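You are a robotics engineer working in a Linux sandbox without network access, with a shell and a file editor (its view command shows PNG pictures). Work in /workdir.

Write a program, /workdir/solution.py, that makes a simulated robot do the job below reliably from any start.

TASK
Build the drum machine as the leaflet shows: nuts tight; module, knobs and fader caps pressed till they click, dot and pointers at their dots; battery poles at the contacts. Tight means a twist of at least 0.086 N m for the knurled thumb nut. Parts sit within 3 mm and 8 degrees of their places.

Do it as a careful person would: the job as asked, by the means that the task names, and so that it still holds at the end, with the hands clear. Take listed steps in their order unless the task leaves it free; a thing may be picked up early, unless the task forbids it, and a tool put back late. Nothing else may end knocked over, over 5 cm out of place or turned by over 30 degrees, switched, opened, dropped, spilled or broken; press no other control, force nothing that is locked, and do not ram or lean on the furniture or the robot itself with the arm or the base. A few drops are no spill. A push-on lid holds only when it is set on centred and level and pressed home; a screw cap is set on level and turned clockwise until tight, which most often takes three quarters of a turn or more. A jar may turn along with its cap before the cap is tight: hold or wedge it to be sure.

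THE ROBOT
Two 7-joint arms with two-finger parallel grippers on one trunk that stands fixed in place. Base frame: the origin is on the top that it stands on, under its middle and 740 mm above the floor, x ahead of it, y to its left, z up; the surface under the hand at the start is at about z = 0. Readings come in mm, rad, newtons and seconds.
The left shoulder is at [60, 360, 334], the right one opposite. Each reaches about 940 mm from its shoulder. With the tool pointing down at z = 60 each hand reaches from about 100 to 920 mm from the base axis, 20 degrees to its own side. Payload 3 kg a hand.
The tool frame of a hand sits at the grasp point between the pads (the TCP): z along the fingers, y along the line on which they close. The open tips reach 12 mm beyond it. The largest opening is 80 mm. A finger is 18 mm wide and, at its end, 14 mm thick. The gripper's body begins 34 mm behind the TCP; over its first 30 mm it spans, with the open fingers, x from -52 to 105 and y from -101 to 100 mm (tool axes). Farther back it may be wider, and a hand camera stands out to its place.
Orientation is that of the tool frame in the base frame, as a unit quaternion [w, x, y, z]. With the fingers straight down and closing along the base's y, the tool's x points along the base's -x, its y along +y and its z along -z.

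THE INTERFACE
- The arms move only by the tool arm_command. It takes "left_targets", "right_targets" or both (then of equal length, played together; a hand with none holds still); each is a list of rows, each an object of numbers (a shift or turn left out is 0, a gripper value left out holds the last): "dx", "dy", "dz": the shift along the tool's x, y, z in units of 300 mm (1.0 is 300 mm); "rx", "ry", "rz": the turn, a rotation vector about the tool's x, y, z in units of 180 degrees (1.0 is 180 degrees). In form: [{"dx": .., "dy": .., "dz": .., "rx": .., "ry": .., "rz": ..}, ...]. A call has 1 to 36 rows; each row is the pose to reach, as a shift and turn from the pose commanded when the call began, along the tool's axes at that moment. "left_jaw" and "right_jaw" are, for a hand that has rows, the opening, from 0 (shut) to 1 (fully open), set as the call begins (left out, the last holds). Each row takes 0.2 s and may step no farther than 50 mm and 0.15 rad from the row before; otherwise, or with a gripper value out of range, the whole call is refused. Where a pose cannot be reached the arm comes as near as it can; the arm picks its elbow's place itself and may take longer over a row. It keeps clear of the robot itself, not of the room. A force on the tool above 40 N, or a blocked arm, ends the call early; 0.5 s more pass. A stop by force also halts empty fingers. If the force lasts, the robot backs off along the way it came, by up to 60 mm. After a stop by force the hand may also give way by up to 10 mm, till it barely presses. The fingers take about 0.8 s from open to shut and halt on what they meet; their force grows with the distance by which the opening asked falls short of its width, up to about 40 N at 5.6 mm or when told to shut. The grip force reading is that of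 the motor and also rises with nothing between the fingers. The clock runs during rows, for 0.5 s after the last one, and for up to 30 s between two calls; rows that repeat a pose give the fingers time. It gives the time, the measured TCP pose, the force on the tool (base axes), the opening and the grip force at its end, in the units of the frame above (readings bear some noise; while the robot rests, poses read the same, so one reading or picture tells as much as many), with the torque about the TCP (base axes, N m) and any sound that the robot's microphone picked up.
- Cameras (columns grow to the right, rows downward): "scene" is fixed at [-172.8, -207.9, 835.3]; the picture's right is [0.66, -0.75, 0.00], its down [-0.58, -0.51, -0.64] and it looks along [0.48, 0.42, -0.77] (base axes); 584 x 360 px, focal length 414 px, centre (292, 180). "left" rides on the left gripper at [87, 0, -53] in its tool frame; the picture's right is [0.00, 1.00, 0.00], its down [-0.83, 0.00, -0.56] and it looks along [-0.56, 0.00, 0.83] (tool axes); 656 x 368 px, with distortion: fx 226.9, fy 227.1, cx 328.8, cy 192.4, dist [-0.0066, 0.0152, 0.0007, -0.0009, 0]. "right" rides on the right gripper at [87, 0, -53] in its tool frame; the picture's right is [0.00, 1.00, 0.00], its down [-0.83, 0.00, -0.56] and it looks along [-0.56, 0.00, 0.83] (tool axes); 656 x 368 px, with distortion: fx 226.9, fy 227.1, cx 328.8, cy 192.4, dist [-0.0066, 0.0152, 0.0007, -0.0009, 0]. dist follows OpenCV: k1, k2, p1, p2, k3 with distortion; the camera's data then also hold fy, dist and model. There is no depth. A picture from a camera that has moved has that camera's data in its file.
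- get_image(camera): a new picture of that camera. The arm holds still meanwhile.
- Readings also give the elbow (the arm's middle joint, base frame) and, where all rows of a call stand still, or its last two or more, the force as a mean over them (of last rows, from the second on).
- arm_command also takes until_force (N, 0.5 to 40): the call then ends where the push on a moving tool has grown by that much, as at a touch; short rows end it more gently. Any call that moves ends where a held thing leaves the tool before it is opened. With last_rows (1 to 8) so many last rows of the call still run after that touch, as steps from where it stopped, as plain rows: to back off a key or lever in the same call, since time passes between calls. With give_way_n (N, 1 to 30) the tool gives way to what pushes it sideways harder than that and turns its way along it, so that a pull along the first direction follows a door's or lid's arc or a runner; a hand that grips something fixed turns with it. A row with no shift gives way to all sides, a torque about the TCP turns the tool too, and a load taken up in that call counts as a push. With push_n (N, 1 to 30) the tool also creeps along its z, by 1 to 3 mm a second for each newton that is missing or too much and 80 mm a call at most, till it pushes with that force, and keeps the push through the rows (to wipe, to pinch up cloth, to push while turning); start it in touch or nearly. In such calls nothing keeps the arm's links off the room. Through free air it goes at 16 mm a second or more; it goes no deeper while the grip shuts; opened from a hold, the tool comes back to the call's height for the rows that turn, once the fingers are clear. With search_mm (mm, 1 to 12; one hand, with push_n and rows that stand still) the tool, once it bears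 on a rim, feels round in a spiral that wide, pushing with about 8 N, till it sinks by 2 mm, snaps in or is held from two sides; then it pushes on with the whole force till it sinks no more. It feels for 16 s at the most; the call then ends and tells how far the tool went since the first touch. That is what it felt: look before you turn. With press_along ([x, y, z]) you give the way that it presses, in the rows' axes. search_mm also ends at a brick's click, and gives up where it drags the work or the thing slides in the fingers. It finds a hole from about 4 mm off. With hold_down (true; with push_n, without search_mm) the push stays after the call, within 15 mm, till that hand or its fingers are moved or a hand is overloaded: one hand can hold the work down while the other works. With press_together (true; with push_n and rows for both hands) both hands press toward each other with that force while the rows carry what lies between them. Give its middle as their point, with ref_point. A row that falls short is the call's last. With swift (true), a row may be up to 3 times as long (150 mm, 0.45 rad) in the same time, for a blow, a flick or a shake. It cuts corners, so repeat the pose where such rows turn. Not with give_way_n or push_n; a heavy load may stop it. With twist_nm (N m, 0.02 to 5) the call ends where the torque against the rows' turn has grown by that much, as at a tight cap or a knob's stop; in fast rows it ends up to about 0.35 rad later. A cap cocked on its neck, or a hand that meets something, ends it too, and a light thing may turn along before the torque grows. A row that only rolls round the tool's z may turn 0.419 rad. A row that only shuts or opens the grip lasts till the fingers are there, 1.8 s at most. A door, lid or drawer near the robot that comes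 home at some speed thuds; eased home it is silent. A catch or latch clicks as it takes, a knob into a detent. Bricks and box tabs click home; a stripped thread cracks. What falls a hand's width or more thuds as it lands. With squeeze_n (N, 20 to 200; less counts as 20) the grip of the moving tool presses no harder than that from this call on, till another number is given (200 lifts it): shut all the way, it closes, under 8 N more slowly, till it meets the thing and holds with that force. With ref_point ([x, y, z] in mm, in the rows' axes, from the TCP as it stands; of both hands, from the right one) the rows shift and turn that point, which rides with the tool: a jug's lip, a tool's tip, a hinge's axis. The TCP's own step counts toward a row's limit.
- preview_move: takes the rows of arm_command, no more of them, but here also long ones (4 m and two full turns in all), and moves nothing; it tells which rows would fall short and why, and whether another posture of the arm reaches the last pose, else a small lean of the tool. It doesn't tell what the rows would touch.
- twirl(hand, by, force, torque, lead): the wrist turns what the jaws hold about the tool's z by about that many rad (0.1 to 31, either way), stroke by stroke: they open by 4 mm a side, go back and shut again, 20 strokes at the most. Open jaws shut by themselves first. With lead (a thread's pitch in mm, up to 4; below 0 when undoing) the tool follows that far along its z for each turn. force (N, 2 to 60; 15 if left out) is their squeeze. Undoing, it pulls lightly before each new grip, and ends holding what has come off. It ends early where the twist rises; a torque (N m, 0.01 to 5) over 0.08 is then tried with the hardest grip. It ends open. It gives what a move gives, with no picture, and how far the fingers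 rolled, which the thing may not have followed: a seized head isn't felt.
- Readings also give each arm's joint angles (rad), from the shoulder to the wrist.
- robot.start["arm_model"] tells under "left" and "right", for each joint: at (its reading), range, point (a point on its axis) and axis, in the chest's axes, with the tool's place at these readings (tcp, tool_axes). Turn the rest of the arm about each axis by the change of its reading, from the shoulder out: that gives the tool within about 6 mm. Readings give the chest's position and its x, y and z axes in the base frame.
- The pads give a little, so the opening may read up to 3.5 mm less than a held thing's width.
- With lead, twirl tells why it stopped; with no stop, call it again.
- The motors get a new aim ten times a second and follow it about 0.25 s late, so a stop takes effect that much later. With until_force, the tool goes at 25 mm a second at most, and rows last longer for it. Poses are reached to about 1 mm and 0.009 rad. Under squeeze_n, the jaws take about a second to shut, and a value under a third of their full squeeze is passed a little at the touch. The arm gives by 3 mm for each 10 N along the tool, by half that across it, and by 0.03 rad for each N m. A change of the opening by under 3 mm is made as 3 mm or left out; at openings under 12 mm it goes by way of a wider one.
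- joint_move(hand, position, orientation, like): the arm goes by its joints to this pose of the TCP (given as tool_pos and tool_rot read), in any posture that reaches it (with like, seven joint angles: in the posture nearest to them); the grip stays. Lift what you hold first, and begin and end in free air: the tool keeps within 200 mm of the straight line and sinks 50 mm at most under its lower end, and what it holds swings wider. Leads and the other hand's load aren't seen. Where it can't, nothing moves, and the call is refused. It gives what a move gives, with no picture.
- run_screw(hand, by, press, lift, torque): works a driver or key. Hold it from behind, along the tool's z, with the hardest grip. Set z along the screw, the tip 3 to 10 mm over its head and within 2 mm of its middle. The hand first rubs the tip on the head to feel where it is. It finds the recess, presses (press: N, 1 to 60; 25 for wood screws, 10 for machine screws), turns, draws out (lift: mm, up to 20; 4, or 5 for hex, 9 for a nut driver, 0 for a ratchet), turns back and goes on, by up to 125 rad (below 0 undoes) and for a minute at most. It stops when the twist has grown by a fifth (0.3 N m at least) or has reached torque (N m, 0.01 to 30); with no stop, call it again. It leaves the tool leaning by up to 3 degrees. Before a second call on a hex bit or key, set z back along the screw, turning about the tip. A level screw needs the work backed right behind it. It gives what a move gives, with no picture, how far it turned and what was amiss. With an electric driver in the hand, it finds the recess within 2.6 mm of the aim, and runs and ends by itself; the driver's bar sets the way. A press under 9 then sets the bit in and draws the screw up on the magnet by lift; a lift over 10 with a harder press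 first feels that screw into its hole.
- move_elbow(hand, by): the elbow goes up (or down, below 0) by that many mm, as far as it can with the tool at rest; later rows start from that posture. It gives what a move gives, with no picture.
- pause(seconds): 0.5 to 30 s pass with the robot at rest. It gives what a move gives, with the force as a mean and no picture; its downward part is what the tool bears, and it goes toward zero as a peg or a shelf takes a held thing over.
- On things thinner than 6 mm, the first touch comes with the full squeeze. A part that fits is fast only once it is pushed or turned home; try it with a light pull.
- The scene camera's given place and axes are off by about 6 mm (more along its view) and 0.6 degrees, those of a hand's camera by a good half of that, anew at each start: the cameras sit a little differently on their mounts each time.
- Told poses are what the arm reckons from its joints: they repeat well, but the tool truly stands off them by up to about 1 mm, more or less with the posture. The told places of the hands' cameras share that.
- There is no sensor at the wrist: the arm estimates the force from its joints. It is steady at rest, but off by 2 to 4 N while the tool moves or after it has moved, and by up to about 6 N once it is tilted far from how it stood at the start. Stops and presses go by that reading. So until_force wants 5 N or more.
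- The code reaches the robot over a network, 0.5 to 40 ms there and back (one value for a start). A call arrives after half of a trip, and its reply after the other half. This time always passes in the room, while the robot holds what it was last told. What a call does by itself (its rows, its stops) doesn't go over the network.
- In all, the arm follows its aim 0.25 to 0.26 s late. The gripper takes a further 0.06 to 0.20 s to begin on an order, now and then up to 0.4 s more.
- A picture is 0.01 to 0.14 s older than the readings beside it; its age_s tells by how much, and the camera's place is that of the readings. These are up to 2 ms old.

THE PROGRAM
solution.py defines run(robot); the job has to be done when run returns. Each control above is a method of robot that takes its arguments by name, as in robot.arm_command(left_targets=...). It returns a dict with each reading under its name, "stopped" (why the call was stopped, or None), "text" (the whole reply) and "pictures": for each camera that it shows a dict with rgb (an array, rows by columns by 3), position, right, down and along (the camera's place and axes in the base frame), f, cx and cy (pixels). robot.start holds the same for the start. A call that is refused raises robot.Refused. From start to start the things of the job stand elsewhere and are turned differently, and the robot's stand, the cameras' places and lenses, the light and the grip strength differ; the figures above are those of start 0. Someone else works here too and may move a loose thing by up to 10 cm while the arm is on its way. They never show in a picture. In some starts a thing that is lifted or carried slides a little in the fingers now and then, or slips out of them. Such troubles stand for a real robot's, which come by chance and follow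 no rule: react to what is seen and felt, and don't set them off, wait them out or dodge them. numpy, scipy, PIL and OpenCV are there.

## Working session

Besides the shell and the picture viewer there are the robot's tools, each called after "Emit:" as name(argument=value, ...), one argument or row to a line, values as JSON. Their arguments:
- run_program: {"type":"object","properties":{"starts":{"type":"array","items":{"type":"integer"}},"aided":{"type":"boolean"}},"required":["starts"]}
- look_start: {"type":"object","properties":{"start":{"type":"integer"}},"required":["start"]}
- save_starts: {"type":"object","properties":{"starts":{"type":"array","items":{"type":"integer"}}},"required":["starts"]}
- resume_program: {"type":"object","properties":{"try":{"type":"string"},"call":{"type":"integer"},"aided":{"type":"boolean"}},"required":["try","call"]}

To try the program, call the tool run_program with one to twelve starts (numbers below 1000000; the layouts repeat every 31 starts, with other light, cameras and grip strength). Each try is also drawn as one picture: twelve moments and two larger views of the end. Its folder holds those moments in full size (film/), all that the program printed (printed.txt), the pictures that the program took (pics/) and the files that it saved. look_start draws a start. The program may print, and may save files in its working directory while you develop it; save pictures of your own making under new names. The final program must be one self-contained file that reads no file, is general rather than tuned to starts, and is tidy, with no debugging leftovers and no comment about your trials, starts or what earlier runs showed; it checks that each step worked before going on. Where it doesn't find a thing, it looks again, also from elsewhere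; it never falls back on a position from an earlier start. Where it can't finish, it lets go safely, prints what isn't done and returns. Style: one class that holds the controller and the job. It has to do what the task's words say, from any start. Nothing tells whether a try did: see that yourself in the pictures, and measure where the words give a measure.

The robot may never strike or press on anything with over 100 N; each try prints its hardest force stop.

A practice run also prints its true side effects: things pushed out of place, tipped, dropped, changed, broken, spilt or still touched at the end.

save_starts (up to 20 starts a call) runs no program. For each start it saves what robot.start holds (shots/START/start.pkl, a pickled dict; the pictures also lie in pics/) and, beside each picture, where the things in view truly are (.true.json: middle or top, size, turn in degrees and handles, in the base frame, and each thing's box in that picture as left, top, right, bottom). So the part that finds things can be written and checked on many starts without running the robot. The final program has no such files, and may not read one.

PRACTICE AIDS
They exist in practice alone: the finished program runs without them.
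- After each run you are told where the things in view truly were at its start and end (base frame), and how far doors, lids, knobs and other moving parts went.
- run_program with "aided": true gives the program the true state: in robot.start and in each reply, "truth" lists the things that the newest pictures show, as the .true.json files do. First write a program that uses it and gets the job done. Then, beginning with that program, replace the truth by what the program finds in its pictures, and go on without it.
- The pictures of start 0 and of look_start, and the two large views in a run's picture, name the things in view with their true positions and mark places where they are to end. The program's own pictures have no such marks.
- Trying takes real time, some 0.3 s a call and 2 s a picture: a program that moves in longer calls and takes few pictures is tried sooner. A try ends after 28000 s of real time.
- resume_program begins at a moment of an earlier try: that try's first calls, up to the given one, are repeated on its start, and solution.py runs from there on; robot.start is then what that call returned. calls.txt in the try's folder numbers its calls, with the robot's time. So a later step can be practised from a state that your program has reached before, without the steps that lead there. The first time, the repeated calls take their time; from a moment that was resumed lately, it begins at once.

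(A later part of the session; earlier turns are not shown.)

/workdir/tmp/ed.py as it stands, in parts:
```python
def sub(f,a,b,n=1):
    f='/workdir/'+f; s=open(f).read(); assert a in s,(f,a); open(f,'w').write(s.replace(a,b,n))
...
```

```bash
cd /workdir && cat src/65_handle.py src/68_stray.py
```

```text
    # ------------------------------------------------------------------ handling

    def _close_by(self, hand, pose):
        """Whether a hand is about straight over a pose."""
        change = self._between(self.aim[hand], self._raised(pose, self.aim[hand][2, 3] - pose[2, 3]))
        return np.linalg.norm(change[:3]) < 20 and np.linalg.norm(change[3:]) < 12

    def _hover(self, pick):
        """Brings a hand over a part and measures it; tells whether it can be taken as planned."""
        part = pick.part
        view = self._view_from(pick)
        self._update(view)
        if not any(part is other for other in self.loose) or not self._measure(view, part):
            return False
        return self._close_by(pick.hand, part.pose @ pick.grip) and bool(self._picks(pick.hand, part, [pick.yaw], [pick.lean]))

    def _grasp(self, pick):
        """Shuts a hand on the part under it, and finds how that sits in the fingers."""
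        hand, part = pick.hand, pick.part
        grip = part.pose @ pick.grip
        sight = part.pose[:3, 3] - self._apply(self.aim[hand], CAMERA)
        self._line(hand, self._raised(grip, self.aim[hand][2, 3] - grip[2, 3] - 8), grip,
                   opening=pick.opening, until_force=12)
        part.measured = False
        self._expect_at(hand, grip)
        width = self._jaws(hand, 0, squeeze_n=200)
        if not pick.least - 3.2 < width < pick.opening - 4:
            raise self.Trouble(f"the fingers did not shut on the {part.kind}")
        if not part.astray:
            part.pose = self._centred(self._snap(hand), part.kind, part.pose, sight)
        self._forget(part)
        self.held[hand] = SimpleNamespace(thing=part, pose=np.linalg.inv(self._tool(hand)) @ part.pose, width=width)

    def _centred(self, view, kind, pose, sight):
        """The pose of a part that the fingers have shut on, given the line of sight on which it was seen before."""
        across = view.tool[:3, 1]
        middle = self._apply(pose, (*HANDLE, 0) if kind == "plate" else (0, 0, 0))
        pose = self._shifted(pose, *(across * (across @ (view.tool[:3, 3] - middle))))
        ways = [(sight / np.linalg.norm(sight), np.arange(-2.5, 3, 0.5)), (across, (-0.5, 0, 0.5))]
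        fit = self._locate(view, kind, pose, ways, 64 * (kind == "knob"))
        return fit.pose if fit.share > SURE else pose

    def _pick_up(self, pick):
        self.barred.append(pick)
        self._grasp(pick)
        self.barred.pop()
        hand = pick.hand
        self._line(hand, self._raised(self.aim[hand], pick.pose[2, 3] - self.aim[hand][2, 3]), rest=0)

    def _check_hold(self, view):
        """Follows a part that has slid down or turned in the fingers."""
        held = self.held[view.camera]
        ways = [(np.eye(3)[2], np.arange(-9, 2.5, 0.5)), (view.tool[:3, 1], (-0.5, 0, 0.5))]
        fit = self._locate(view, held.thing.kind, view.tool @ held.pose, ways, 120 * (held.thing.kind == "knob"))
        if fit.share > SURE:
            held.pose = np.linalg.inv(view.tool) @ fit.pose

    def _let_go(self, hand, free):
        """Opens the fingers by so much and draws them straight up."""
        self.held[hand] = None
        self._jaws(hand, self.state[hand + "_width"] + free)
        self._draw_up(hand)

    def _draw_up(self, hand):
        self.aim[hand] = self._tool(hand)
        height = CARRY_HEIGHT + 22 - self.aim[hand][2, 3]
        if height > 5:
            self._line(hand, self._raised(self.aim[hand], max(height, 30)), rest=2)
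            self.aim[hand] = self._tool(hand)

    def _set_down(self, hand, spots):
        """Sets what a hand holds on the table, in the handiest of some poses."""
        held = self.held[hand]
        poses = [spot @ np.linalg.inv(held.pose) for spot in spots]
        goals = [(self._dip(hand, pose, 0.0, held.width + 10, (), self._joints(hand)), pose) for pose in poses]
        for goal, pose in sorted((pair for pair in goals if pair[0]), key=lambda pair: pair[0].cost):
            self._update(self._view_from(goal))
            if self._dip(hand, pose, 0.0, held.width + 10, ()):
                self._line(hand, self._raised(pose, 10), until_force=12, rest=0)
                self._expect_at(hand, self._raised(pose, 10))
                self._line(hand, self._raised(pose, -1), step=2.5, until_force=8)
                held.thing.pose = self._tool(hand) @ held.pose
                held.thing.pose, held.thing.astray = self._standing(held.thing), False
                self.loose.append(held.thing)
                return self._let_go(hand, 8.0)
        raise self.Trouble(f"there is no room to set the {held.thing.kind} down")

    def _put_aside(self, hand, lean=0.0):
        """Sets what a hand holds down at a free place: upright, or if it has fallen, with the tool at some lean."""
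        held = self.held[hand]
        spots = []
        for yaw in range(0, 360, 45):
            pose = self._down(0, 0, 0, yaw, lean) if held.thing.astray else self._pose(yaw=yaw) @ np.linalg.inv(held.pose)
            lying = pose @ held.pose
            lowest = min(self._apply(lying, self._corners(*SOLIDS[held.thing.kind]))[:, 2].min(),
                         self._apply(pose, self._finger_points(0, 0))[:, 2].min() - 2.5) if held.thing.astray else 0.0
            spots += [self._shifted(lying, *(spot[:2, 3] - lying[:2, 3]), -lowest)
                      for spot in self._spots(held.thing, self._yaw(lying), [hand])]
        self._set_down(hand, spots)

    def _in_case(self, hand):
        """The pose of what a hand holds, in the case's frame."""
        return np.linalg.inv(self.case.pose) @ self._tool(hand) @ self.held[hand].pose

    def _insert(self, hand, step, grip):
        """Lowers the part in a hand onto its seat, feeling for the way in if it bears on a rim."""
        def sunk():
            return self.clicked and way.push or self._in_case(hand)[2, 3] < way.rest + 1.8

        way = HANDLING[step.kind]
        pose = self._seat(step) @ grip
        over = self._shifted(pose, z=way.entry + 4 - step.seat[2])
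        self._line(hand, self._shifted(pose, z=self.aim[hand][2, 3] - pose[2, 3] - 2), over, until_force=12)
        self._expect_at(hand, over)
        if step.kind != "pad":
            self._align(hand, over)
        self.clicked, self.run = False, 0.0
        self._line(hand, self._shifted(self.aim[hand], z=way.rest - 0.7 - way.entry - 4), step=2.5, until_force=9)
        if not sunk() and step.kind not in ("pad", "plate"):
            self._play(hand, [self.aim[hand]] * 3, push_n=8, search_mm=3)
        if not sunk():
            raise self.Trouble(f"the {step.kind} does not go into its seat")

    def _point(self, hand):
        """Turns the knob in a hand on its shaft till it points at its dot."""
        for _ in range(3):
            self._check_hold(self._snap(hand))
            askew = self._yaw(self._in_case(hand))
            if abs(askew) < 3:
                return
            knob = self.aim[hand] @ self.held[hand].pose
            self._line(hand, knob @ self._pose(yaw=-askew) @ np.linalg.inv(self.held[hand].pose), rest=2)
        raise self.Trouble("the knob does not turn to its dot")

    def _press(self, hand, step):
        """Presses the part in a hand till it clicks."""
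        for more in (0, 3, 6):
            if not self.clicked:
                self._play(hand, [self.aim[hand]] * 10, push_n=HANDLING[step.kind].push + more)
        if not self.clicked:
            self._misgive(f"the {step.kind} does not click")

    def _roll(self, hand, place, yaw, turn, opening=None, wait=0, **options):
        """Rolls a hand at a place by a turn that ends at a yaw, after some rows' wait for the jaws."""
        count = int(abs(turn) / 23.5) + 1
        rows = [self._down(*place, yaw + turn * (row / count - 1)) for row in range(1, count + 1)]
        self._play(hand, [self.aim[hand]] * wait + rows, opening, **options)
        self._expect_at(hand, rows[-1])

    def _screw(self, hand, step):
        """Runs the nut in a hand down its stud in strokes of the wrist, and tightens it."""
        back, on = self._stroke(hand, self._joints(hand))
        if back + on < 45:
            raise self.Trouble("the wrist has no room to turn the nut")
        end = self._yaw(self.aim[hand]) - on
        nut = self._tool(hand) @ self.held[hand].pose
        axis = (*nut[:2, 3], self._seat(step)[2, 3] + HANDLING["nut"].tips + TIP + 2)
        opening = SOLIDS["nut"][0][0] + HANDLING["nut"].free
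        self.held[hand] = None
        self._jaws(hand, opening)
        self._line(hand, self._down(*axis, end + on), rest=0)
        turn = on
        while self.run < FREE_RUN:
            self._roll(hand, axis, end, -turn, 0, 2, squeeze_n=20)
            if self.state[hand + "_width"] < 10:
                raise self.Trouble("the nut is not on its stud")
            self.run += turn
            turn = np.clip(FREE_RUN - self.run, 30, back + on) if self.run < FREE_RUN else min(back + on, 150)
            self._roll(hand, axis, end + turn, turn, opening, 1)
        for _ in range(int(1500 / turn)):
            self._call("twirl", hand=hand, by=np.radians(turn), torque=NUT_TORQUE, lead=PITCH)
            self.aim[hand] = self._tool(hand)
            if "torque asked" in self.state["text"]:
                return
            self._line(hand, self._down(*axis, end + turn), opening=opening, rest=0)
        raise self.Trouble("the nut does not get tight")

    # ------------------------------------------------------------------ parts that have fallen

    def _middle(self, part):
        _, _, foot, top, x, y, _ = SOLIDS[part.kind][0]
        return self._apply(part.pose, (x, y, (foot + top) / 2))

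    def _standing(self, part):
        """The pose that a part would have if it stood upright on the table where it is."""
        pose = self._pose(*self._middle(part)[:2], 0.0, np.degrees(np.arctan2(*part.pose[1::-1, 0])))
        return pose @ self._pose(-SOLIDS[part.kind][0][4])

    def _fitted(self):
        """The parts on the case that the plate does not cover."""
        covered = ("module", "battery") * any(step.kind == "plate" for step in self.done)
        return [self._thing(*self._sort(step), self._seat(step)) for step in self.done if step.kind not in covered]

    def _unexplained(self, view, colour, part=None):
        """The patches of a colour that no known thing, other than a given part, accounts for."""
        known = [hull for other in self.loose + self._fitted() if other.colour == colour and other is not part
                 for hull in self._hulls(other.kind, other.pose)]
        return self._blobs(self._tint(view), colour, ~self._paint(view, known, grow=2))

    def _suspects(self, view, sort):
        """Where a view may show a part of some sort, on the table or on the case; the likeliest first."""
        case = self._paint(view, self._hulls("case", self.case.pose, BULK))
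        matches = [self._match(view, blob, sort[0], 30.0 * self._lookup(case, blob.middle, False))
                   for blob in self._unexplained(view, sort[1])]
        parts = [self._thing(*sort, pose, cover) for cover, pose in matches if cover > 0.3]
        return sorted((part for part in parts if self._mapped(part) < 60), key=lambda part: -part.score)[:3]

    def _find_plate(self, view):
        """The loose plate, however it lies, from its pale patch in a picture; or None."""
        fits = []
        for blob, level in product(self._blobs(self._tint(view), "cream"), (3.0, 30.0, 50.0)):
            outline = np.float32([self._backproject(view, pixel, level)[:2] for pixel in blob.hull])
            middle, sides, yaw = cv2.minAreaRect(outline)
            if 150 < min(sides) and max(sides) < 260:
                fits += [self._fit(self._part_shots(view, "plate"), self._pose(*middle, level - 3, yaw + turn), np.eye(6),
                                   (9, 6, 4, 3, 2, 2), stiffness=0.1) for turn in range(0, 360, 90)]
        best = max(fits, key=lambda fit: fit.matched, default=None)
        return self._thing("plate", "cream", best.pose, best.share) if best and best.share > 0.6 else None

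    def _examine(self, part):
        """Fits a part that may lie anyhow to its outline from three sides; tells whether it is there."""
        middle = self._middle(part)
        ways = self._ring(2, 0)[:, :2].T
        outlines = []
        for view in self._circle(HANDS, self._pose(*middle[:2]), 3):
            blobs = [blob for blob in self._unexplained(view, part.colour, part)
                     if np.linalg.norm(self._backproject(view, blob.middle, middle[2]) - middle) < 30]
            if blobs:
                outlines.append((view, (max(blobs, key=lambda blob: blob.area).hull @ ways).max(0) + 1.0))
        if len(outlines) < 2:
            return False
        inside = self._apply(np.linalg.inv(part.pose), middle)
        corners = self._corners(*SOLIDS[part.kind]) - inside
        firm = 0.1 if self._aloft(part) else 1.0

        def misses(twist, start):
            """Marks and shadows only cut into an outline, and on the table a part lies on a face."""
            points = self._apply(self._twisted(start, twist), corners)
            beyond = np.concatenate([(self._project(view, points) @ ways).max(0) - reach for view, reach in outlines])
            lift = points[:, 2].min() - np.clip(points[:, 2].min(), 0, SOLIDS[part.kind][0][2] if firm == 1 else 60)
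            return np.r_[np.where(beyond > 0, np.log1p(np.abs(beyond)), beyond), np.tile([*firm * twist[3:5] / 4, lift], 3)]

        turns = np.array([[0, 0, 0], [180, 0, 0], [90, 0, 0], [0, 90, 0]])
        starts = [self._pose(*middle, yaw) @ self._twisted(np.eye(4), np.r_[0, 0, 0, turn])
                  for turn in turns for yaw in range(0, 360, 45)]
        fit, start = min(((least_squares(misses, np.zeros(6), loss="soft_l1", args=(start,), max_nfev=30), start)
                          for start in starts), key=lambda pair: pair[0].cost)
        if np.abs(fit.fun).mean() > 1.3:
            return False
        part.pose = self._twisted(start, fit.x) @ self._pose(*-inside)
        part.astray = self._aloft(part) or not any(self._measure(view, part) for view, _ in outlines)
        return True

    def _aloft(self, part):
        """Whether a part lies on the case, or on something else that is not the table."""
        points = self._outline("plate", part.pose) if part.kind == "plate" else self._middle(part)[None]
        return bool(self._distance(self.case, points * [1, 1, 0] + [0, 0, 20]).min() < 0 or points[:, 2].min() > 27)

    def _under(self, part):
        """What a hand that takes a part has to come close to."""
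        return [part, self.case] if self._aloft(part) else [part]

    @staticmethod
    def _finger_points(span, opening):
        """Points, in the tool's frame, that fill the room which the fingers take to shut from an opening to a span."""
        return np.array([(x, side * y, z) for z, half, thick in ((TIP, 9, FINGER), (-5, 9, 15), (-22, 11, 27))
                         for x in np.linspace(-half, half, 5) for side in (-1, 1)
                         for y in np.linspace(span / 2, opening / 2 + thick, 7)])

    def _pinches(self, part):
        """The ways across a fallen part that lie about level, as (direction, span, whether to tip it about that)."""
        length, width, foot, top = SOLIDS[part.kind][0][:4]
        pose = part.pose
        if width:
            flat = [(pose[:3, 0], BATTERY_LENGTH if part.kind == "battery" else length, True),
                    (pose[:3, 1], width, width == length or abs(pose[2, 0]) > 0.7)]
        else:
            level = np.degrees(np.arctan2(-pose[2, 0], pose[2, 1]))
            flat = [((pose @ self._pose(yaw=level + turn))[:3, 0], length, True) for turn in range(0, 180, 45)]
        return [pinch for pinch in flat + [(pose[:3, 2], top - foot, abs(pose[2, 0]) > 0.7 and width)]
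                if abs(pinch[0][2]) < 0.6]

    def _reach_in(self, part, yaw, lean, span):
        """The deepest tool pose on a fallen part that leaves the fingers room, with the opening and a cost."""
        things = [self._thing("works", None, self.case.pose), *self._fitted()]
        corners = self._apply(part.pose, self._corners(SOLIDS[part.kind][0]))
        middle = self._middle(part)
        least = 3.5 - (corners[:, 2].max() - middle[2]) if SOLIDS[part.kind][0][1] else 0.0
        for depth, room in product(np.arange(3.0, least - 0.1, -1.5), (GRIP_ROOM, 3.0)):
            pose = self._down(*middle, yaw, lean) @ self._pose(z=depth - TIP)
            points = self._apply(pose, self._finger_points(span, span + 2 * room))
            if min(points[:, 2].min(), *(self._distance(thing, points).min() for thing in things)) > 1.2:
                return pose, span + 2 * room, (3 - depth) / 2 + (GRIP_ROOM - room) / 4
        return None

    def _stray_picks(self, part):
        """The ways to take a fallen part: so as to tip it on over, or else just to move it to a free place."""
        aloft = self._aloft(part)
        picks = []
        for (way, span, tips), side, (lean, end, cost) in product(self._pinches(part), (1, -1), TIPPINGS):
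            yaw = np.degrees(np.arctan2(-side * way[0], side * way[1]))
            found = (lean == end or tips and not aloft) and self._reach_in(part, yaw, lean, span)
            if found:
                pose, opening, shallow = found
                sense = np.sign(end - lean)
                cost += shallow + 5 * abs(way[2]) - 6 * sense * pose[:3, 1] @ part.axis
                for hand in HANDS:
                    pick = self._dip(hand, pose, max(0.0, pose[2, 3] - 30), opening, self._under(part), self._joints(hand))
                    if pick:
                        vars(pick).update(part=part, grip=np.linalg.inv(part.pose) @ pose, opening=opening,
                                          end=end, sense=sense, cost=pick.cost + cost)
                        picks.append(pick)
        return picks

    def _right(self, part):
        """Takes a fallen part off the case, or tips it over on to its next side."""
        if not self._examine(part):
            part.astray, part.doubts = False, part.doubts + 1
            if self._aloft(part):
                self._forget(part)
        if not part.astray:
            return
        pick = self._cheapest(self._stray_picks(part))
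        if not pick:
            self.barred.clear()
            raise self.Trouble(f"neither hand can get hold of the fallen {part.kind}")
        self._view_from(pick)
        self._pick_up(pick)
        carried = np.linalg.inv(self.aim[pick.hand][:3, :3]) @ part.axis
        self._put_aside(pick.hand, pick.end)
        part.axis = self.aim[pick.hand][:3, :3] @ ([0, pick.sense, 0] if pick.sense else carried)
```

```bash
cd /workdir && cat src/70_job.py src/99_run.py dev/base.py dev/full.py
```

```text
    # ------------------------------------------------------------------ the job

    def _fetch(self, step):
        """Takes up a part for a step, in a grip that can bring it to its seat; gives the hand."""
        sort = self._sort(step)
        for _ in range(16):
            if all(part.doubts for part in self._of_sort(sort, self.loose)):
                self._search(sort)
            parts = self._of_sort(sort, self.loose)
            if not parts:
                raise self.Trouble(f"no {step.colour} {step.kind} is to be seen")
            parts = [part for part in parts if part.doubts == min(other.doubts for other in parts)]
            strays = [part for part in parts if part.astray]
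            if strays:
                self._right(strays[0])
                continue
            seatings = {hand: self._seatings(hand, step) for hand in HANDS}
            plan = self._plan(parts, step, seatings)
            if any(seatings.values()) and (not plan or plan.cost > FLIP):
                plan = self._cheapest([plan, self._relay_plan(parts, step, seatings)])
            if not plan:
                self.barred.clear()
                for part in parts:
                    part.doubts += 1
                raise self.Trouble(f"neither hand can bring the {step.kind} to its seat")
            hand = plan.pick.hand
            if step.kind == "plate" and plan.spot is None and self.gauged != hand and not self._aloft(parts[0]):
                if self._gauge(plan.seating, step):
                    self._review(hand)
                    self.gauged = hand
            elif self._hover(plan.pick):
                self._pick_up(plan.pick)
                if plan.spot is None:
                    return hand
                self._set_down(hand, [plan.spot])
        raise self.Trouble(f"the {step.kind} is not where it is seen")

    def _gauge(self, seating, step):
        """Measures the case with an empty hand from over a seat; gives the picture if the hand is still over it."""
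        view = self._view_from(seating)
        return self._track_case(view) and self._close_by(seating.hand, self._seat(step) @ seating.grip) and view

    def _review(self, hand):
        """After a fall, makes sure that the parts which lie loose in the case are still in their seats."""
        steps = [step for step in self.done if self.shaken and not HANDLING[step.kind].push]
        for view in self._circle([hand], self.case.pose, 3) if steps else []:
            steps = [step for step in steps if not self._sits(view, step)]
        self.shaken = False
        self.done = [step for step in self.done if step not in steps]
        if steps:
            raise self.Trouble(f"the {steps[0].kind} has been knocked out of its seat")

    def _deliver(self, hand, step):
        """Brings the part in a hand over its seat; gives the tool's pose on the part as it is to sit.

        The plate hides the case from the camera, so for it the case has to be gauged beforehand.
        """
        held = self.held[hand]
        for _ in range(4):
            ready = self.gauged == hand if step.kind == "plate" else not held.thing.astray
            seating = ready and self._cheapest(self._seatings(hand, step))
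            if not seating:
                self._put_aside(hand)
                raise self.Trouble(f"the {step.kind} has to be taken anew")
            turn = seating.grip @ held.pose
            view = self._view_from(seating)
            self._check_hold(view)
            grip = turn @ np.linalg.inv(held.pose)
            if step.kind == "plate" or self._track_case(view, self._hulls(step.kind, view.tool @ held.pose)):
                if self._close_by(hand, self._seat(step) @ grip):
                    return grip
        raise self.Trouble(f"the {step.kind} does not come over its seat")

    def _regrip(self, step):
        """Takes hold again of a part that was left on its seat; gives the hand."""
        seating = self._cheapest(seating for hand in HANDS for seating in self._seatings(hand, step))
        view = seating and self._gauge(seating, step)
        if not view:
            self.barred.clear()
            raise self.Trouble(f"no hand comes over the {step.kind}")
        pose = self._on_seat(view, step)
        if pose is None:
            self.placed = None
            raise self.Trouble(f"the {step.kind} has left its seat")
        vars(seating).update(part=self._thing(*self._sort(step), pose),
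                             opening=self._span(step.kind, seating.grip) + HANDLING[step.kind].free)
        self._grasp(seating)
        return seating.hand

    def _misgive(self, reason):
        """Has a part's last work done again; if that changes nothing, says so and leaves it be."""
        self.misgivings += 1
        if self.misgivings <= 2:
            raise self.Trouble(reason)
        print(f"Not sure: {reason}.")

    def _sits(self, view, step):
        pose = self._on_seat(view, step)
        miss = np.full(6, np.inf) if pose is None else self._between(self._seat(step), pose)
        return np.linalg.norm(miss[:3]) < 4 and abs(miss[5]) < 8

    def _verify(self, hand, step):
        """Checks in a picture that a step's part sits as it should."""
        view = self._snap(hand)
        if not ((step.kind == "plate" or self._track_case(view)) and self._sits(view, step)):
            self._misgive(f"the {step.kind} does not sit right")

    def _undone(self):
        return [step for step in STEPS if step not in self.done]

    def _attempt(self):
        """Does what is left of the next step."""
        step = self._undone()[0]
        way = HANDLING[step.kind]
        hand = next((hand for hand in HANDS if self.held[hand]), None)
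        if self.placed:
            hand = self._regrip(step)
            if not way.push and step.kind != "nut":
                self.placed = None
                self._draw_up(hand)
        if not self.placed:
            hand = hand or self._fetch(step)
            self._insert(hand, step, self._deliver(hand, step))
            self.placed = step
        if step.kind == "knob" and not self.clicked:
            self._point(hand)
        if way.push:
            self._press(hand, step)
        if step.kind == "nut":
            self._screw(hand, step)
        self._let_go(hand, way.free)
        self._verify(hand, step)
        self.done.append(step)

    def _recover(self):
        """Gets the hands up and free after some trouble, and looks for what has slipped out of them."""
        self.gauged = None
        for hand in HANDS:
            if self._tool(hand)[2, 3] < CARRY_HEIGHT and (self.placed or not self.held[hand]):
                self.aim[hand] = self._tool(hand)
                self._let_go(hand, 5.0)
            self._draw_up(hand)
        lost, self.lost = self.lost, None
        if lost and not self.placed:
            self._search(self._sort(lost.thing), [(lost.hand, *self._tool(lost.hand)[:2, 3], 300.0)])

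    def _complete(self, action):
        """Tries something till it works, and recovers in between."""
        for attempt in range(ATTEMPTS):
            try:
                if attempt:
                    self._recover()
                return action()
            except self.Trouble:
                if attempt == ATTEMPTS - 1:
                    raise

    def _withdraw(self):
        """Sets down what is still held and takes the hands up and away."""
        for hand in HANDS:
            if self.held[hand] and self.placed:
                self._let_go(hand, 5.0)
            self._draw_up(hand)
            if self.held[hand]:
                self._put_aside(hand)
            if self.case:
                self._park(hand, self.case.pose[:3, 3])

    def build(self):
        """Does the whole job, or as much of it as it can."""
        try:
            self._complete(self._survey)
            while self._undone():
                self._complete(self._attempt)
                self.barred, self.placed, self.misgivings = [], None, 0
        except self.Trouble as trouble:
            print(f"Stopped: {trouble}.")
            print("Not done:", ", ".join(f"{step.colour} {step.kind}" for step in self._undone()))
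        try:
            self._withdraw()
        except self.Trouble as trouble:
            print(f"The hands could not be taken away: {trouble}.")

def run(robot):
    DrumMachineBuilder(robot).build()


import pickle, time, traceback
np.set_printoptions(precision=2, suppress=True, linewidth=220)


class Spy:
    def __init__(self, robot):
        self.inner = robot

    def __getattr__(self, name):
        return getattr(self.inner, name)

    def get_image(self, **k):
        self.last = self.inner.get_image(**k)
        return self.last


class Dev(DrumMachineBuilder):
    def __init__(self, robot):
        self.f = open('log.txt', 'w'); self.pics = []; self.tag = ''; self.t0 = time.time(); self.ncall = 0
        self.truth = robot.start.get('truth')
        super().__init__(Spy(robot))

    def log(self, *a):
        print(*a, file=self.f, flush=True)

    def show(self, pose):
        tilt = np.degrees(np.arccos(np.clip(abs(pose[2, 2]), 0, 1)))
        return f"{pose[:3, 3]} y{self._yaw(pose):.1f} t{tilt:.1f}"

    def _call(self, control, **arguments):
        t = time.time()
        hand = arguments.get('hand') or ('left' if 'left_targets' in arguments else 'right')
        opts = {k: (len(v) if k.endswith('targets') else (round(v * 80, 1) if k.endswith('jaw') else v)) for k, v in arguments.items() if k not in ('hand', 'orientation', 'like', 'position')}
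        try:
            r = super()._call(control, **arguments)
        except self.Trouble as e:
            self.log('   REFUSED', control, opts, e); raise
        self.ncall += 1
        extra = ' | '.join(l for l in r['text'].split('\n') if not l.startswith(('left_', 'right_', 'chest', 'clock', 'left joints', 'right joints', 'truth')))
        self.log(f"  #{self.ncall} {control[:5]} {hand[0]} {opts} -> {self.show(self._tool(hand))} F{r[hand+'_force']} T{r[hand+'_torque']} w{r[hand+'_width']} g{r[hand+'_grip_force']} q{self._joints(hand)} t{r['clock']:.0f} r{time.time()-t:.1f}", ('STOP ' + str(r['stopped'])) if r['stopped'] else '', extra)
        return r

    def _snap(self, camera):
        view = super()._snap(camera)
        self.ncall += 1
        self.truth = self.robot.last.get('truth')
        keep = SimpleNamespace(**{k: v for k, v in vars(view).items() if k not in ('rgb', 'light')}); keep.tag = self.tag; keep.truth = self.truth
        keep.mount = self.mount[camera].copy(); keep.case = None
        keep.joints = {h: self._joints(h) for h in HANDS}; keep.tools = {h: self._tool(h) for h in HANDS}
        view.index = keep.index = len(self.pics)
        self.log(f"  #{self.ncall} pic {len(self.pics)} {camera} {self.tag}")
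        self.pics.append(keep)
        if len(self.pics) % 25 == 0: self.save()
        return view

    def save(self):
        pickle.dump(self.pics, open('meta.pkl', 'wb'))

    def main(self):
        self.build()


def run(robot):
    job = JOB(robot)
    try:
        job.main()
    except Exception:
        job.log(traceback.format_exc()); print(traceback.format_exc()[-120:])
    finally:
        job.log('real time', round(time.time() - job.t0), 'cpu', round(time.process_time()), 'calls', job.ncall)
        job.save()


JOB = Dev


class E(X):
    MAXTROUBLE = 9

    def _fit(self, shots, pose, freedoms, reaches, mount=None, **k):
        f = super()._fit(shots, pose, freedoms, reaches, mount, **k)
        if mount is not None: self.log('CAL', len(shots), self.show(f.pose), f.mount, f.matched, round(f.share, 2))
        elif not self.quiet: self.log('    fit', len(shots), len(freedoms), self.show(f.pose), 'd', self._between(pose, f.pose), f.matched, round(f.share, 2))
        return f
    quiet = False
    troubles = 0

    def _find_large(self, kind, views):
        self.quiet = True
        try: r = super()._find_large(kind, views)
        finally: self.quiet = False
        self.log('FOUND', kind, r and (self.show(r.pose), r.score))
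        return r

    def _survey(self):
        self.tag = 'survey'
        super()._survey()
        self.logtruth('case')
        pickle.dump(dict(mount=self.mount, case=self.case, loose=self.loose, solid=self.solid, distances=self.distances.astype(np.float16), wall=self.wall, table_tint=self.table_tint), open('world.pkl', 'wb'))
        self.log('LOOSE', len(self.loose), [(p.kind, p.colour, round(float(p.score), 1)) for p in self.loose if p.score < 1.5 or p.colour == 'black'])

    def _snap(self, camera):
        v = super()._snap(camera)
        k = self.pics[-1]; k.case = self.case and self.case.pose.copy(); k.done = len(self.done); k.placed = bool(self.placed)
        k.held = self.held.get(camera) and (self.held[camera].thing.kind, self.held[camera].pose.copy())
        k.loose = [(p.kind, p.colour, p.pose.copy()) for p in self.loose]
        return v

    def guard(self, name, f, *a):
        try:
            return f(*a)
        except self.Trouble as e:
            self.log('TROUBLE', name, e, '@', [l.name for l in traceback.extract_tb(e.__traceback__)][2:]); self.troubles += 1
            if self.troubles > self.MAXTROUBLE: raise RuntimeError('too many troubles')
            raise

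    def _attempt(self):
        step = self._undone()[0]
        self.log(f'STEP {len(self.done)} {step.kind} {step.colour} t{self.state["clock"]:.0f} real {time.time() - self.t0:.0f} call {self.ncall}')
        self.guard('attempt', super()._attempt)

    def _recover(self):
        self.tag = 'recover'
        if self.lost:
            self.log('SLIP', self.lost.thing.kind, 'from', self.lost.thing.pose[:2, 3], 'at', self._tool(self.lost.hand)[:3, 3])
            kind = self.lost.thing.kind
            self.guard('recover', super()._recover); self.logtruth(kind)
        else:
            self.guard('recover', super()._recover)

    def _update(self, view):
        before = [(p, p.pose.copy()) for p in self.loose]
        super()._update(view)
        for p, pose in before:
            if not any(p is o for o in self.loose): self.log('GONE', p.kind, p.colour, pose[:2, 3])
            elif np.abs(pose - p.pose).max() > 6: self.log('MOVED', p.kind, p.colour, pose[:2, 3], p.pose[:2, 3])
        for p in self.loose:
            if not any(p is o for o, _ in before): self.log('NEW', p.kind, p.colour, p.pose[:2, 3], round(p.score, 2))

    def _hover(self, pick):
        self.tag = 'hover ' + pick.part.kind
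        self.log('  HOVER', pick.hand, self.show(pick.part.pose), 'grip', pick.yaw, pick.lean, 'cost', round(pick.cost, 1))
        return super()._hover(pick)

    def _regrip(self, step):
        self.tag = 'regrip ' + step.kind; self.log('REGRIP')
        return super()._regrip(step)

    def _search(self, sort, first=()):
        self.tag = 'search'; self.log('SEARCH', sort, first)
        return super()._search(sort, first)

    def _examine(self, part):
        self.tag = 'examine ' + part.kind
        t = time.process_time(); r = super()._examine(part)
        self.log('EXAMINED', r, part.kind, self._middle(part), 'up', part.pose[2, :3], 'astray', part.astray, 'cpu', round(time.process_time() - t, 1))
        self.near(part)
        return r

    def near(self, part):
        for t in self.truth or []:
            if part.kind in t['name'] and np.hypot(*(self._middle(part)[:2] - t['centre'][:2])) < 40:
                self.log('    TRUTH', t['name'], t['centre'], t['yaw'], t['tilt'], t['foot_top_z'])

    def _pick_up(self, pick):
        if pick.part.astray: self.log('  STRAYPICK', pick.hand, self.show(pick.part.pose @ pick.grip), getattr(pick, 'end', None), getattr(pick, 'sense', None), round(pick.opening, 1), round(pick.cost, 1))
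        return super()._pick_up(pick)

    def _point(self, hand):
        self.tag = 'point knob'
        super()._point(hand); self.log('  POINTED', self.show(self._in_case(hand)))

    def _check_hold(self, view):
        before = self.held[view.camera].pose
        super()._check_hold(view)
        self.log('  HOLD', self.held[view.camera].thing.kind, self._between(view.tool @ before, view.tool @ self.held[view.camera].pose))

    def _on_seat(self, view, step):
        p = super()._on_seat(view, step)
        self.log('  ONSEAT', step.kind, None if p is None else self._between(self._seat(step), p))
        return p

    def _grasp(self, pick):
        self.tag = 'grasp ' + pick.part.kind
        super()._grasp(pick)
        self.log('  HELD', self.show(np.linalg.inv(self.held[pick.hand].pose)))

    def _deliver(self, hand, step):
        self.tag = 'seat ' + step.kind
        return super()._deliver(hand, step)

    def _set_down(self, hand, spots):
        self.tag = 'setdown'; self.log('RELAY', hand, self.held[hand].thing.kind)
        return super()._set_down(hand, spots)

    def _align(self, hand, pose):
        super()._align(hand, pose); self.log('  ALIGNED', self._between(self._tool(hand), pose))

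    def _insert(self, hand, step, grip):
        try: super()._insert(hand, step, grip)
        finally:
            if self.held[hand]: self.log('  INSERTED', step.kind, 'foot-rest', round(self._in_case(hand)[2, 3] - HANDLING[step.kind].rest, 1), 'off', self._between(self._seat(step) @ grip, self._tool(hand)))

    def _verify(self, hand, step):
        self.tag = 'verify ' + step.kind
        try: super()._verify(hand, step)
        finally:
            seat = self._seat(step)[:2, 3]
            for t in self.truth or []:
                if 'case' in t['name'] or np.hypot(*(seat - t['centre'][:2])) < 15 and step.kind in t['name']:
                    self.log('    TRUTH', t['name'], t['centre'], t['yaw'], t['tilt'], t['foot_top_z'])


JOB = E
```

```bash
cd /workdir && cat tmp/off.py tmp/t24.py tmp/why.py tmp/all.sh tmp/ed.py; cat dev/e21.py dev/xlib.py | head -80
```

```text
import sys,pickle,numpy as np,cv2
sys.path.insert(0,'/workdir/tmp')
from types import SimpleNamespace as NS
from core import *
from mont import mont
np.set_printoptions(precision=2, suppress=True, linewidth=220)
def builder(start=5,cls=DrumMachineBuilder):
    st=pickle.load(open(f'/workdir/shots/{start}/start.pkl','rb'))
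    return cls(NS(start=st))
def blur(v):
    w=NS(**vars(v)); w.raw=v.rgb; w.rgb=cv2.GaussianBlur(v.rgb.astype(np.float32),(0,0),.6); w.light=cv2.GaussianBlur((v.rgb.astype(np.float32)/255)**2.2,(0,0),.6); return w
def views(run):
    import glob
    d=glob.glob(f'/workdir/runs/{int(run):03d}_*')[0]
    return [blur(v) for v in pickle.load(open(d+'/pics.pkl','rb'))]
def oldview(p):
    T=np.eye(4); T[:3,3],T[:3,:3]=p[p['cam']+'_pose']
    return blur(NS(camera=p['cam'],rgb=p['rgb'],centre=np.array(p['position'],float),axes=np.stack([p['right'],p['down'],p['along']],1),focal=np.array([p['f'],p.get('fy',p['f'])]),middle=np.array([p['cx'],p['cy']]),dist=np.array(p.get('dist',np.zeros(5))),tool=T,width=p[p['cam']+'_w'],tag=p['tag']))
def gam(im,g=0.65): return (255*(np.clip(im,0,255)/255.)**g).astype(np.uint8)
def crop(b,v,centre,half=40,s=5,pts=(),g=.65,mount=None):
    u=b._project(v,centre,mount); x0,y0=u-half
    M=np.array([[s,0,-x0*s],[0,s,-y0*s]],float)
    im=np.ascontiguousarray(gam(cv2.warpAffine(v.raw,M,(int(2*half*s),)*2,flags=cv2.INTER_CUBIC),g)[...,::-1])
    for P,col in pts:
        for q in (b._project(v,P,mount) if P.shape[1]==3 else P): cv2.circle(im,(int(round((q[0]-x0)*s)),int(round((q[1]-y0)*s))),1,col,-1)
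    return im
def ortho(b,v,pose,box,s=4,z=0,g=.65):
    x0,x1,y0,y1=box
    X,Y=np.meshgrid(x0+(np.arange(int((x1-x0)*s))+.5)/s,y1-(np.arange(int((y1-y0)*s))+.5)/s)
    uv=b._project(v,b._apply(pose,np.stack([X,Y,np.full_like(X,z)],-1))).astype(np.float32)
    return np.ascontiguousarray(gam(cv2.remap(v.raw,uv[...,0],uv[...,1],cv2.INTER_CUBIC),g)[...,::-1])
def sh(b,p): return f"{p[:3,3]} y{b._yaw(p):.2f} t{np.degrees(np.arccos(min(1,abs(p[2,2])))):.1f}"
def sviews(run,s):
    return [blur(v) for v in pickle.load(open(f'/workdir/runs/{int(run):03d}_start{s}/pics.pkl','rb'))]
import glob
def world(s):
    d=sorted(glob.glob(f'/workdir/runs/0[23][07-9]_start{s}/world.pkl'))[-1]
    b=builder(s); vars(b).update(pickle.load(open(d,'rb'))); b.distances=b.distances.astype(np.float32)
    V=[blur(v) for v in pickle.load(open(d.replace('world','pics'),'rb'))]
    b.state=dict(b.state)
    for h in HANDS: b.state[h+'_joint angles']=(b._rest_posture(h,b.case.pose[:3,3])*b.arms[h].signs).tolist()
    return b,V
import os
_world=world
def world(s,fresh=False):
    b,V=_world(s); f=f'/workdir/tmp/map{s}.pkl'
    if fresh or not os.path.exists(f):
        b.solid[:]=True; b._carve(V[:-4]); pickle.dump((np.packbits(b.solid),b.distances.astype(np.float16)),open(f,'wb'))
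    so,d=pickle.load(open(f,'rb')); b.solid=np.unpackbits(so)[:b.solid.size].reshape(b.solid.shape)>0; b.distances=d.astype(np.float32)
    return b,V

import json,re
class Lazy:
    def __init__(s,d):
        s.files=sorted([f for f in glob.glob(d+'/pics/*.png') if not os.path.basename(f).startswith('000')],key=lambda f:int(os.path.basename(f).split('_')[0]))
        if os.path.exists(d+'/meta.pkl'): s.meta=pickle.load(open(d+'/meta.pkl','rb'))
        else:
            s.meta=[]; w={'l':80.,'r':80.}; case=pickle.load(open(d+'/world.pkl','rb'))['case'].pose
            for l in open(d+'/log.txt'):
                m=re.match(r' +#\d+ \S+ ([lr]) \{.* w([-\d.]+) g',l)
                if m: w[m[1]]=float(m[2])
                m=re.match(r' +#\d+ pic (\d+) (\w+) (.*)',l)
                if m:
                    p=json.load(open(s.files[int(m[1])][:-3]+'json')); ax=np.stack([p['right'],p['down'],p['along']],1)
                    T=np.eye(4); T[:3,:3]=ax@np.array([[0,1,0],[-.829,0,-.559],[-.559,0,.829]]); T[:3,3]=p['position']-T[:3,:3]@CAMERA
                    s.meta.append(NS(camera=m[2],centre=np.array(p['position']),axes=ax,focal=np.array([p['f'],p['fy']]),middle=np.array([p['cx'],p['cy']]),dist=np.array(p['dist'],float),tool=T,width=w[m[2][0]],tag=m[3],index=int(m[1]),case=case,loose=[],done=0,truth=None))
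    def __len__(s): return len(s.meta)
    def __getitem__(s,i):
        if isinstance(i,slice): return [s[k] for k in range(*i.indices(len(s)))]
        v=NS(**vars(s.meta[i])); v.rgb=cv2.imread(s.files[s.meta[i].index])[...,::-1].copy(); return blur(v)
_sviews=sviews
def sviews(run,s):
    d=f'/workdir/runs/{int(run):03d}_start{s}'
    return _sviews(run,s) if int(run)<36 else Lazy(d)
def rworld(run,s):
    b=builder(s%31); vars(b).update(pickle.load(open(f'/workdir/runs/{int(run):03d}_start{s}/world.pkl','rb'))); b.distances=b.distances.astype(np.float32)
    b.state=dict(b.state)
    for h in HANDS: b.state[h+'_joint angles']=(b._rest_posture(h,b.case.pose[:3,3])*b.arms[h].signs).tolist()
    return b,sviews(run,s)
_world2=world
def world(s,fresh=False):
    """the newest survey of a layout"""
    ds=[d for d in sorted(glob.glob('/workdir/runs/*_start*/world.pkl')) if int(d.split('/')[-2].split('start')[1])%31==s and int(d.split('/')[-2][:3])>=36]
    if not ds: return _world2(s,fresh)
    r,st=ds[-1].split('/')[-2].split('_start'); b,V=rworld(r,int(st)); b.runid=(r,st)
    return b,V[:16]
from off import *
import time
class P(DrumMachineBuilder):
    def setq(self,h,q): self.state[h+'_joint angles']=(q*self.arms[h].signs).tolist()
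    def _travel(self,goal):
        try: r=self._route(goal.hand,goal.joints)
        except self.Trouble:
            h=goal.hand; q=self._joints(h); f=lambda l:f"rob {l.robot:.0f} room {l.room:.0f} tame {l.tame}"
            self.note+=f"\n      from {sh(self,self._chain(h,q).tool[0])} {q} {f(self._leg(h,q,q))}\n      to {sh(self,goal.pose)} {goal.joints} {f(self._leg(h,goal.joints,goal.joints))}\n      direct {f(self._leg(h,q,goal.joints))} other {self._joints(self._other(h))} held {bool(self.held[h])}\n   "
            self.barred.append(goal); raise
        self.parked.discard(goal.hand); self.setq(goal.hand,goal.joints)
        self.note+=f" [{goal.hand[0]}{len(r)}{'r' if min(l.robot for _,l in r)<SWING_GAP else ''}{'' if min(l.tools[:,2,2].max() for _,l in r)<-.97 else ' tilt%d'%np.degrees(np.arccos(-max(l.tools[:,2,2].max() for _,l in r)))}]"
    def take(self,pick):
        h=pick.hand; self._take_over(h,pick.pose[:3,3]); self._travel(pick)
        self.loose=[p for p in self.loose if p is not pick.part]; self.held[h]=NS(thing=pick.part,pose=np.linalg.inv(pick.grip)); self.state[h+'_width']=pick.opening-12
def run(s,verbose):
    b,V=world(s); b.__class__=P; b.parked=set(HANDS); t0=time.process_time(); out=[]
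    for p in b.loose:
        if p.kind=='plate': p.colour='cream'
    for step in STEPS:
        b.note=''; flag=False
        parts=[p for p in b.loose if b._sort(p)==b._sort(step)]
        try:
            if not parts: raise b.Trouble('no part')
            seatings={h:b._seatings(h,step) for h in HANDS}
            if not any(seatings.values()): raise b.Trouble('no seating')
            plan=b._plan(parts,step,seatings)
            if not plan or plan.cost>FLIP and b._cheapest([plan,b._relay_plan(parts,step,seatings)]).spot is not None:
                flag=True
                r=b._relay_plan(parts,step,seatings)
                if not r: raise b.Trouble('no relay '+str([p.pose[:2,3] for p in parts]))
                b.note+=f" RELAY {r.pick.hand} {sh(b,r.pick.part.pose)} grip {sh(b,r.pick.grip)} -> {sh(b,r.spot)}"
                b.take(r.pick); b._take_over(r.pick.hand,r.spot[:3,3]); b._travel(b._dip(r.pick.hand,r.spot@r.pick.grip,0.,r.pick.opening,(),r.pick.joints)); b.held[r.pick.hand]=None; r.pick.part.pose=r.spot; b.loose.append(r.pick.part)
                plan=b._plan(parts,step,seatings)
            h=plan.pick.hand
            b.take(plan.pick); b._take_over(h,plan.seating.pose[:3,3]); b._travel(plan.seating); b.held[h]=None; b.done.append(step)
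            b.note+=f" {h} cost {plan.cost:.1f} pick {plan.pick.pose[:2,3].round()} q5 {plan.pick.joints[4]:.1f}->{plan.seating.joints[4]:.1f}"+(f" stroke {b._stroke(h,plan.seating.joints)}" if step.kind=='nut' else '')
            flag|=plan.cost>9 or max(abs(plan.pick.joints[4]),abs(plan.seating.joints[4]))>.7 or any(c in b.note for c in ('4]','5]','4r','5r','6]','6r'))
        except b.Trouble as e:
            b.note+=' TROUBLE '+str(e); flag=True; b.held=dict.fromkeys(HANDS)
        out.append(h[0] if 'TROUBLE' not in b.note else '!')
        if flag or verbose: print('  ',s,step.kind,step.colour,b.note)
    print(s,''.join(out),'case',sh(b,b.case.pose),'cpu',round(time.process_time()-t0))
for s in sys.argv[2:]: run(int(s),int(sys.argv[1]))
from off import *
NAMES=['sh']*2+['up']*2+['elb']*2+['fore']*2+['wr4']*2+['wr5']+['l7']*3+['body']*5+['end']*4+['box','camarm','cam']+['tip','tip','fin','fin2']*2
def why(b,hand,pose,opening,ignore):
    q=b._solve(hand,pose)
    if not len(q): return 'noIK'
    q=q[np.argsort(b._strain(hand,q))]; q=np.vstack([q[:2],q[2::4]])[:60]
    m,r=b._spheres(hand,q,opening); oj=b._rest_posture(b._other(hand),pose[:3,3])
    rob=b._robot_gap(hand,m,r,oj); room=b._room_gap(m,r,ignore)
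    k=np.argmax(np.minimum(rob-ROBOT_GAP,room-ROOM_GAP)-1e-3*np.arange(len(q)))
    def worst(f):
        v=[]
        for i in range(4,len(r)):
            rr=np.full(len(r),-500.); rr[i]=r[i]; v.append(f(m[k:k+1],rr)[0])
        return NAMES[4+int(np.argmin(v))]
    sv=b.distances; b.distances=np.full_like(sv,999); thing=b._room_gap(m[k:k+1],r,ignore)[0]; b.distances=sv
    return f"rob {rob[k]:.0f}{'('+worst(lambda m,r:b._robot_gap(hand,m,r,oj))+')' if rob[k]<ROBOT_GAP else ''} room {room[k]:.0f}{'('+worst(lambda m,r:b._room_gap(m,r,ignore))+(' thing' if thing<=room[k]+1e-6 else ' map')+')' if room[k]<ROOM_GAP else ''}"
def patch(b,V,c,half=110,s=2):
    pose=b._pose(*c[:2],0,-90)
    v=max(V[:-4],key=lambda v:v.centre[2]/np.linalg.norm(v.centre-[c[0],c[1],0])*(~b._lookup(b._finger_mask(v),b._project(v,np.array([c[0],c[1],0.])),True)))
    im=ortho(b,v,pose,(-half,half,-half,half),s,0,.8)
    X,Y=np.meshgrid(-half+(np.arange(2*half*s)+.5)/s,half-(np.arange(2*half*s)+.5)/s)
    P=b._apply(pose,np.stack([X,Y,0*X],-1)); ce=np.clip(np.round((P[...,:2]-MAP_CORNER)/MAP_CELL).astype(int),0,np.array(MAP_SHAPE)-1)
    H=b.solid.sum(0)[ce[...,0],ce[...,1]]
    hm=cv2.applyColorMap(np.clip(H*20,0,255).astype(np.uint8),cv2.COLORMAP_TURBO); hm[H==0]=0
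    for t in b._things(): hm[np.abs(b._distance(t,P+[0,0,6 if t.kind!='plate' else 1.5]))<.6]=255
    return np.hstack([im,hm])
if __name__=='__main__':
    ims=[];names=[]
    for a in sys.argv[1:]:
        s,x,y=map(int,a.split(',')); b,V=world(s)
        p=min(b.loose,key=lambda p:np.hypot(p.pose[0,3]-x,p.pose[1,3]-y)); print(s,p.kind,p.colour,sh(b,p.pose))
        for h in HANDS:
            out=[]
            for yaw in list(HANDLING[p.kind].grips)[::3 if p.kind=='nut' else 1]:
                g=b._grip(p.kind,yaw); o=b._span(p.kind,g)+12
                out.append(f"{yaw}: {why(b,h,p.pose@g,o,[p])} / {why(b,h,b._shifted(p.pose@g,z=75),o,[p])}")
            if any('rob' in o for o in out): print('   ',h[0],' | '.join(out))
        ims.append(patch(b,V,p.pose[:3,3])); names.append(a)
    mont(ims,'/workdir/tmp/a.png',2,1.0,names)
#!/bin/bash
cd /workdir/tmp; export OPENBLAS_NUM_THREADS=1
a=(); b=(); k=0; for s in "$@"; do if ((k++ % 2)); then b+=($s); else a+=($s); fi; done
(python3 t24.py 0 ${a[@]} > o1.txt 2>&1 & python3 t24.py 0 ${b[@]} > o2.txt 2>&1; wait)
cat o1.txt o2.txt | sed 's/np.int64//g; s/ t0.0//g; s/  */ /g; s/\.[0-9]* /. /g; s/ -\?0\. \?\]/]/g; s/grip \[[^]]*\]/grip/; s/\. / /g' | cut -c1-200
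def sub(f,a,b,n=1):
    f='/workdir/'+f; s=open(f).read(); assert a in s,(f,a); open(f,'w').write(s.replace(a,b,n))
def func(f,name,new):
    """replaces a whole method"""
    import re
    f='/workdir/'+f; s=open(f).read()
    m=re.search(r'(    @\w+\n)?    def '+name+r'\(.*?(?=\n\n    (def |@|# ---)|\n*\Z)',s,re.S); assert m,(f,name)
    open(f,'w').write(s[:m.start()]+new.strip('\n')+s[m.end():])

def drop(f,name):
    import re
    f='/workdir/'+f; s=open(f).read()
    m=re.search(r'\n\n(    @\w+\n)?    def '+name+r'\(.*?(?=\n\n    (def |@|# ---)|\n*\Z)',s,re.S); assert m,(f,name)
    open(f,'w').write(s[:m.start()]+s[m.end():])


class E21(E):
    def main(self):
        self._complete(self._survey)


JOB = E21


PL = np.eye(6)[[0, 1, 5]]
XY = np.eye(6)[[0, 1]]


class X(Dev):
    def go(self, hand, pose):
        qs = self._solve(hand, pose)
        cost = self._strain(hand, qs) + 0.05 * np.abs(qs - self._joints(hand)).sum(1)
        return self._swing(hand, pose, qs[cost.argmin()])

    def true(self, name, k=0):
        t = [t for t in self.truth if name in t['name']][k]
        return self._pose(t['centre'][0], t['centre'][1], 0, t['yaw'])

    def logtruth(self, *names):
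        for t in self.truth or []:
            if any(n in t['name'] for n in names):
                self.log('    TRUTH', t['name'], t['centre'], t['yaw'], t['tilt'], t['foot_top_z'])

    def pic(self, hand, tag):
        self.tag = tag
        return self._snap(hand)

    def calib(self, hand, case, yaws):
        E = self._board_edges(); shots = []
        for yaw, z in yaws:
            self.go(hand, self._down(case[0, 3], case[1, 3], z, yaw))
            v = self.pic(hand, 'calib'); shots.append((v, v.rgb[..., 0].copy(), lambda p: E, self._finger_mask(v)))
        f = self._fit(shots, case, PL, [8, 6, 4, 3, 2, 2], np.zeros(6))
        self.mount[hand], self.case = f.mount, f.pose
        self.log('CAL', hand, self.show(f.pose), f.mount.tolist(), f.share)

    def fitpart(self, v, kind, pose, free=PL, reaches=(5, 3, 2)):
        g = self._fit([self._part_shot(v, kind)], pose, free, reaches)
        self.log('FIT', kind, self.show(g.pose), g.matched, round(g.share, 2))
        return g.pose

    def fitcase(self, v, hide=()):
        g = self._fit(self._case_shots(v, hide), self.case, PL, [4, 2, 2])
        self.log('FIT case', self.show(g.pose), g.matched, round(g.share, 2))
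        return g.pose

    def known5(self):
        self.mount['left'] = np.array([2.3, 0.55, -3.6, -0.12, -0.08, 0.06]); self.mount['right'] = np.array([-2.06, 0.26, -2.13, 0.26, 0.27, -0.21]); self.case = self._pose(311.0, 30.2, 0, -90.15)

    def grab(self, h, kind, p, width, tip, gyaw=0, free=PL, squeeze=None):
        p0 = p
        self.go(h, p @ self._down(0, 0, 120, gyaw))
        self._line(h, p @ self._down(0, 0, 55, gyaw), opening=min(80, width + 20))
        p = self.fitpart(self.pic(h, kind + ' hover'), kind, p, free)
        self._line(h, p @ self._down(0, 0, TIP + tip, gyaw))
        self.pic(h, kind + ' before grip')
        self._jaws(h, 0, **({'squeeze_n': squeeze} if squeeze else {}))
        v = self.pic(h, kind + ' gripped')
        held = np.linalg.inv(self._tool(h)) @ p; held[1, 3] = 0
        self._line(h, self._shifted(self.aim[h], z=80))
        if self.state[h + '_width'] < 2: raise self.Trouble('lost')
        self.pic(h, kind + ' lifted')
        return held

    def bring(self, h, kind, held, tgt, z):
        r = self.go(h, self._shifted(tgt @ np.linalg.inv(held), z=60))
        if r['stopped']: raise self.Trouble('lost')
        self._line(h, self._shifted(tgt @ np.linalg.inv(held), z=z + 10))
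        self.pic(h, kind + ' over seat')
        self._line(h, self._shifted(tgt @ np.linalg.inv(held), z=z))
        self.log('  err', self._between(tgt, self._tool(h) @ held))

    def steps(self, h, held, tgt, n, dz=2, fmax=12):
        for k in range(n):
```

```bash
cd /workdir/tmp && python3 - <<'E'
from ed import *
sub('src/65_handle.py',"if not pick.least - 3.2 < width < pick.opening - 4:","if not 7 < width < pick.opening - 2.5:")
E
cd .. && ./build.sh dev/xlib.py dev/full.py dev/e21.py; ls runs | tail -30; ls runs/0[23][07-9]_start*/world.pkl | wc -l
```

```text
2283 solution.py
032_start3
032_start5
033_start1
033_start14
033_start3
033_start5
034_start1
034_start14
034_start3
034_start5
035_start14
035_start5
036_start14
036_start2
036_start3
036_start6
037_start47
037_start48
037_start49
037_start50
037_start51
037_start52
037_start53
037_start54
037_start55
037_start56
037_start57
037_start58
038_start10
038_start5
32
```

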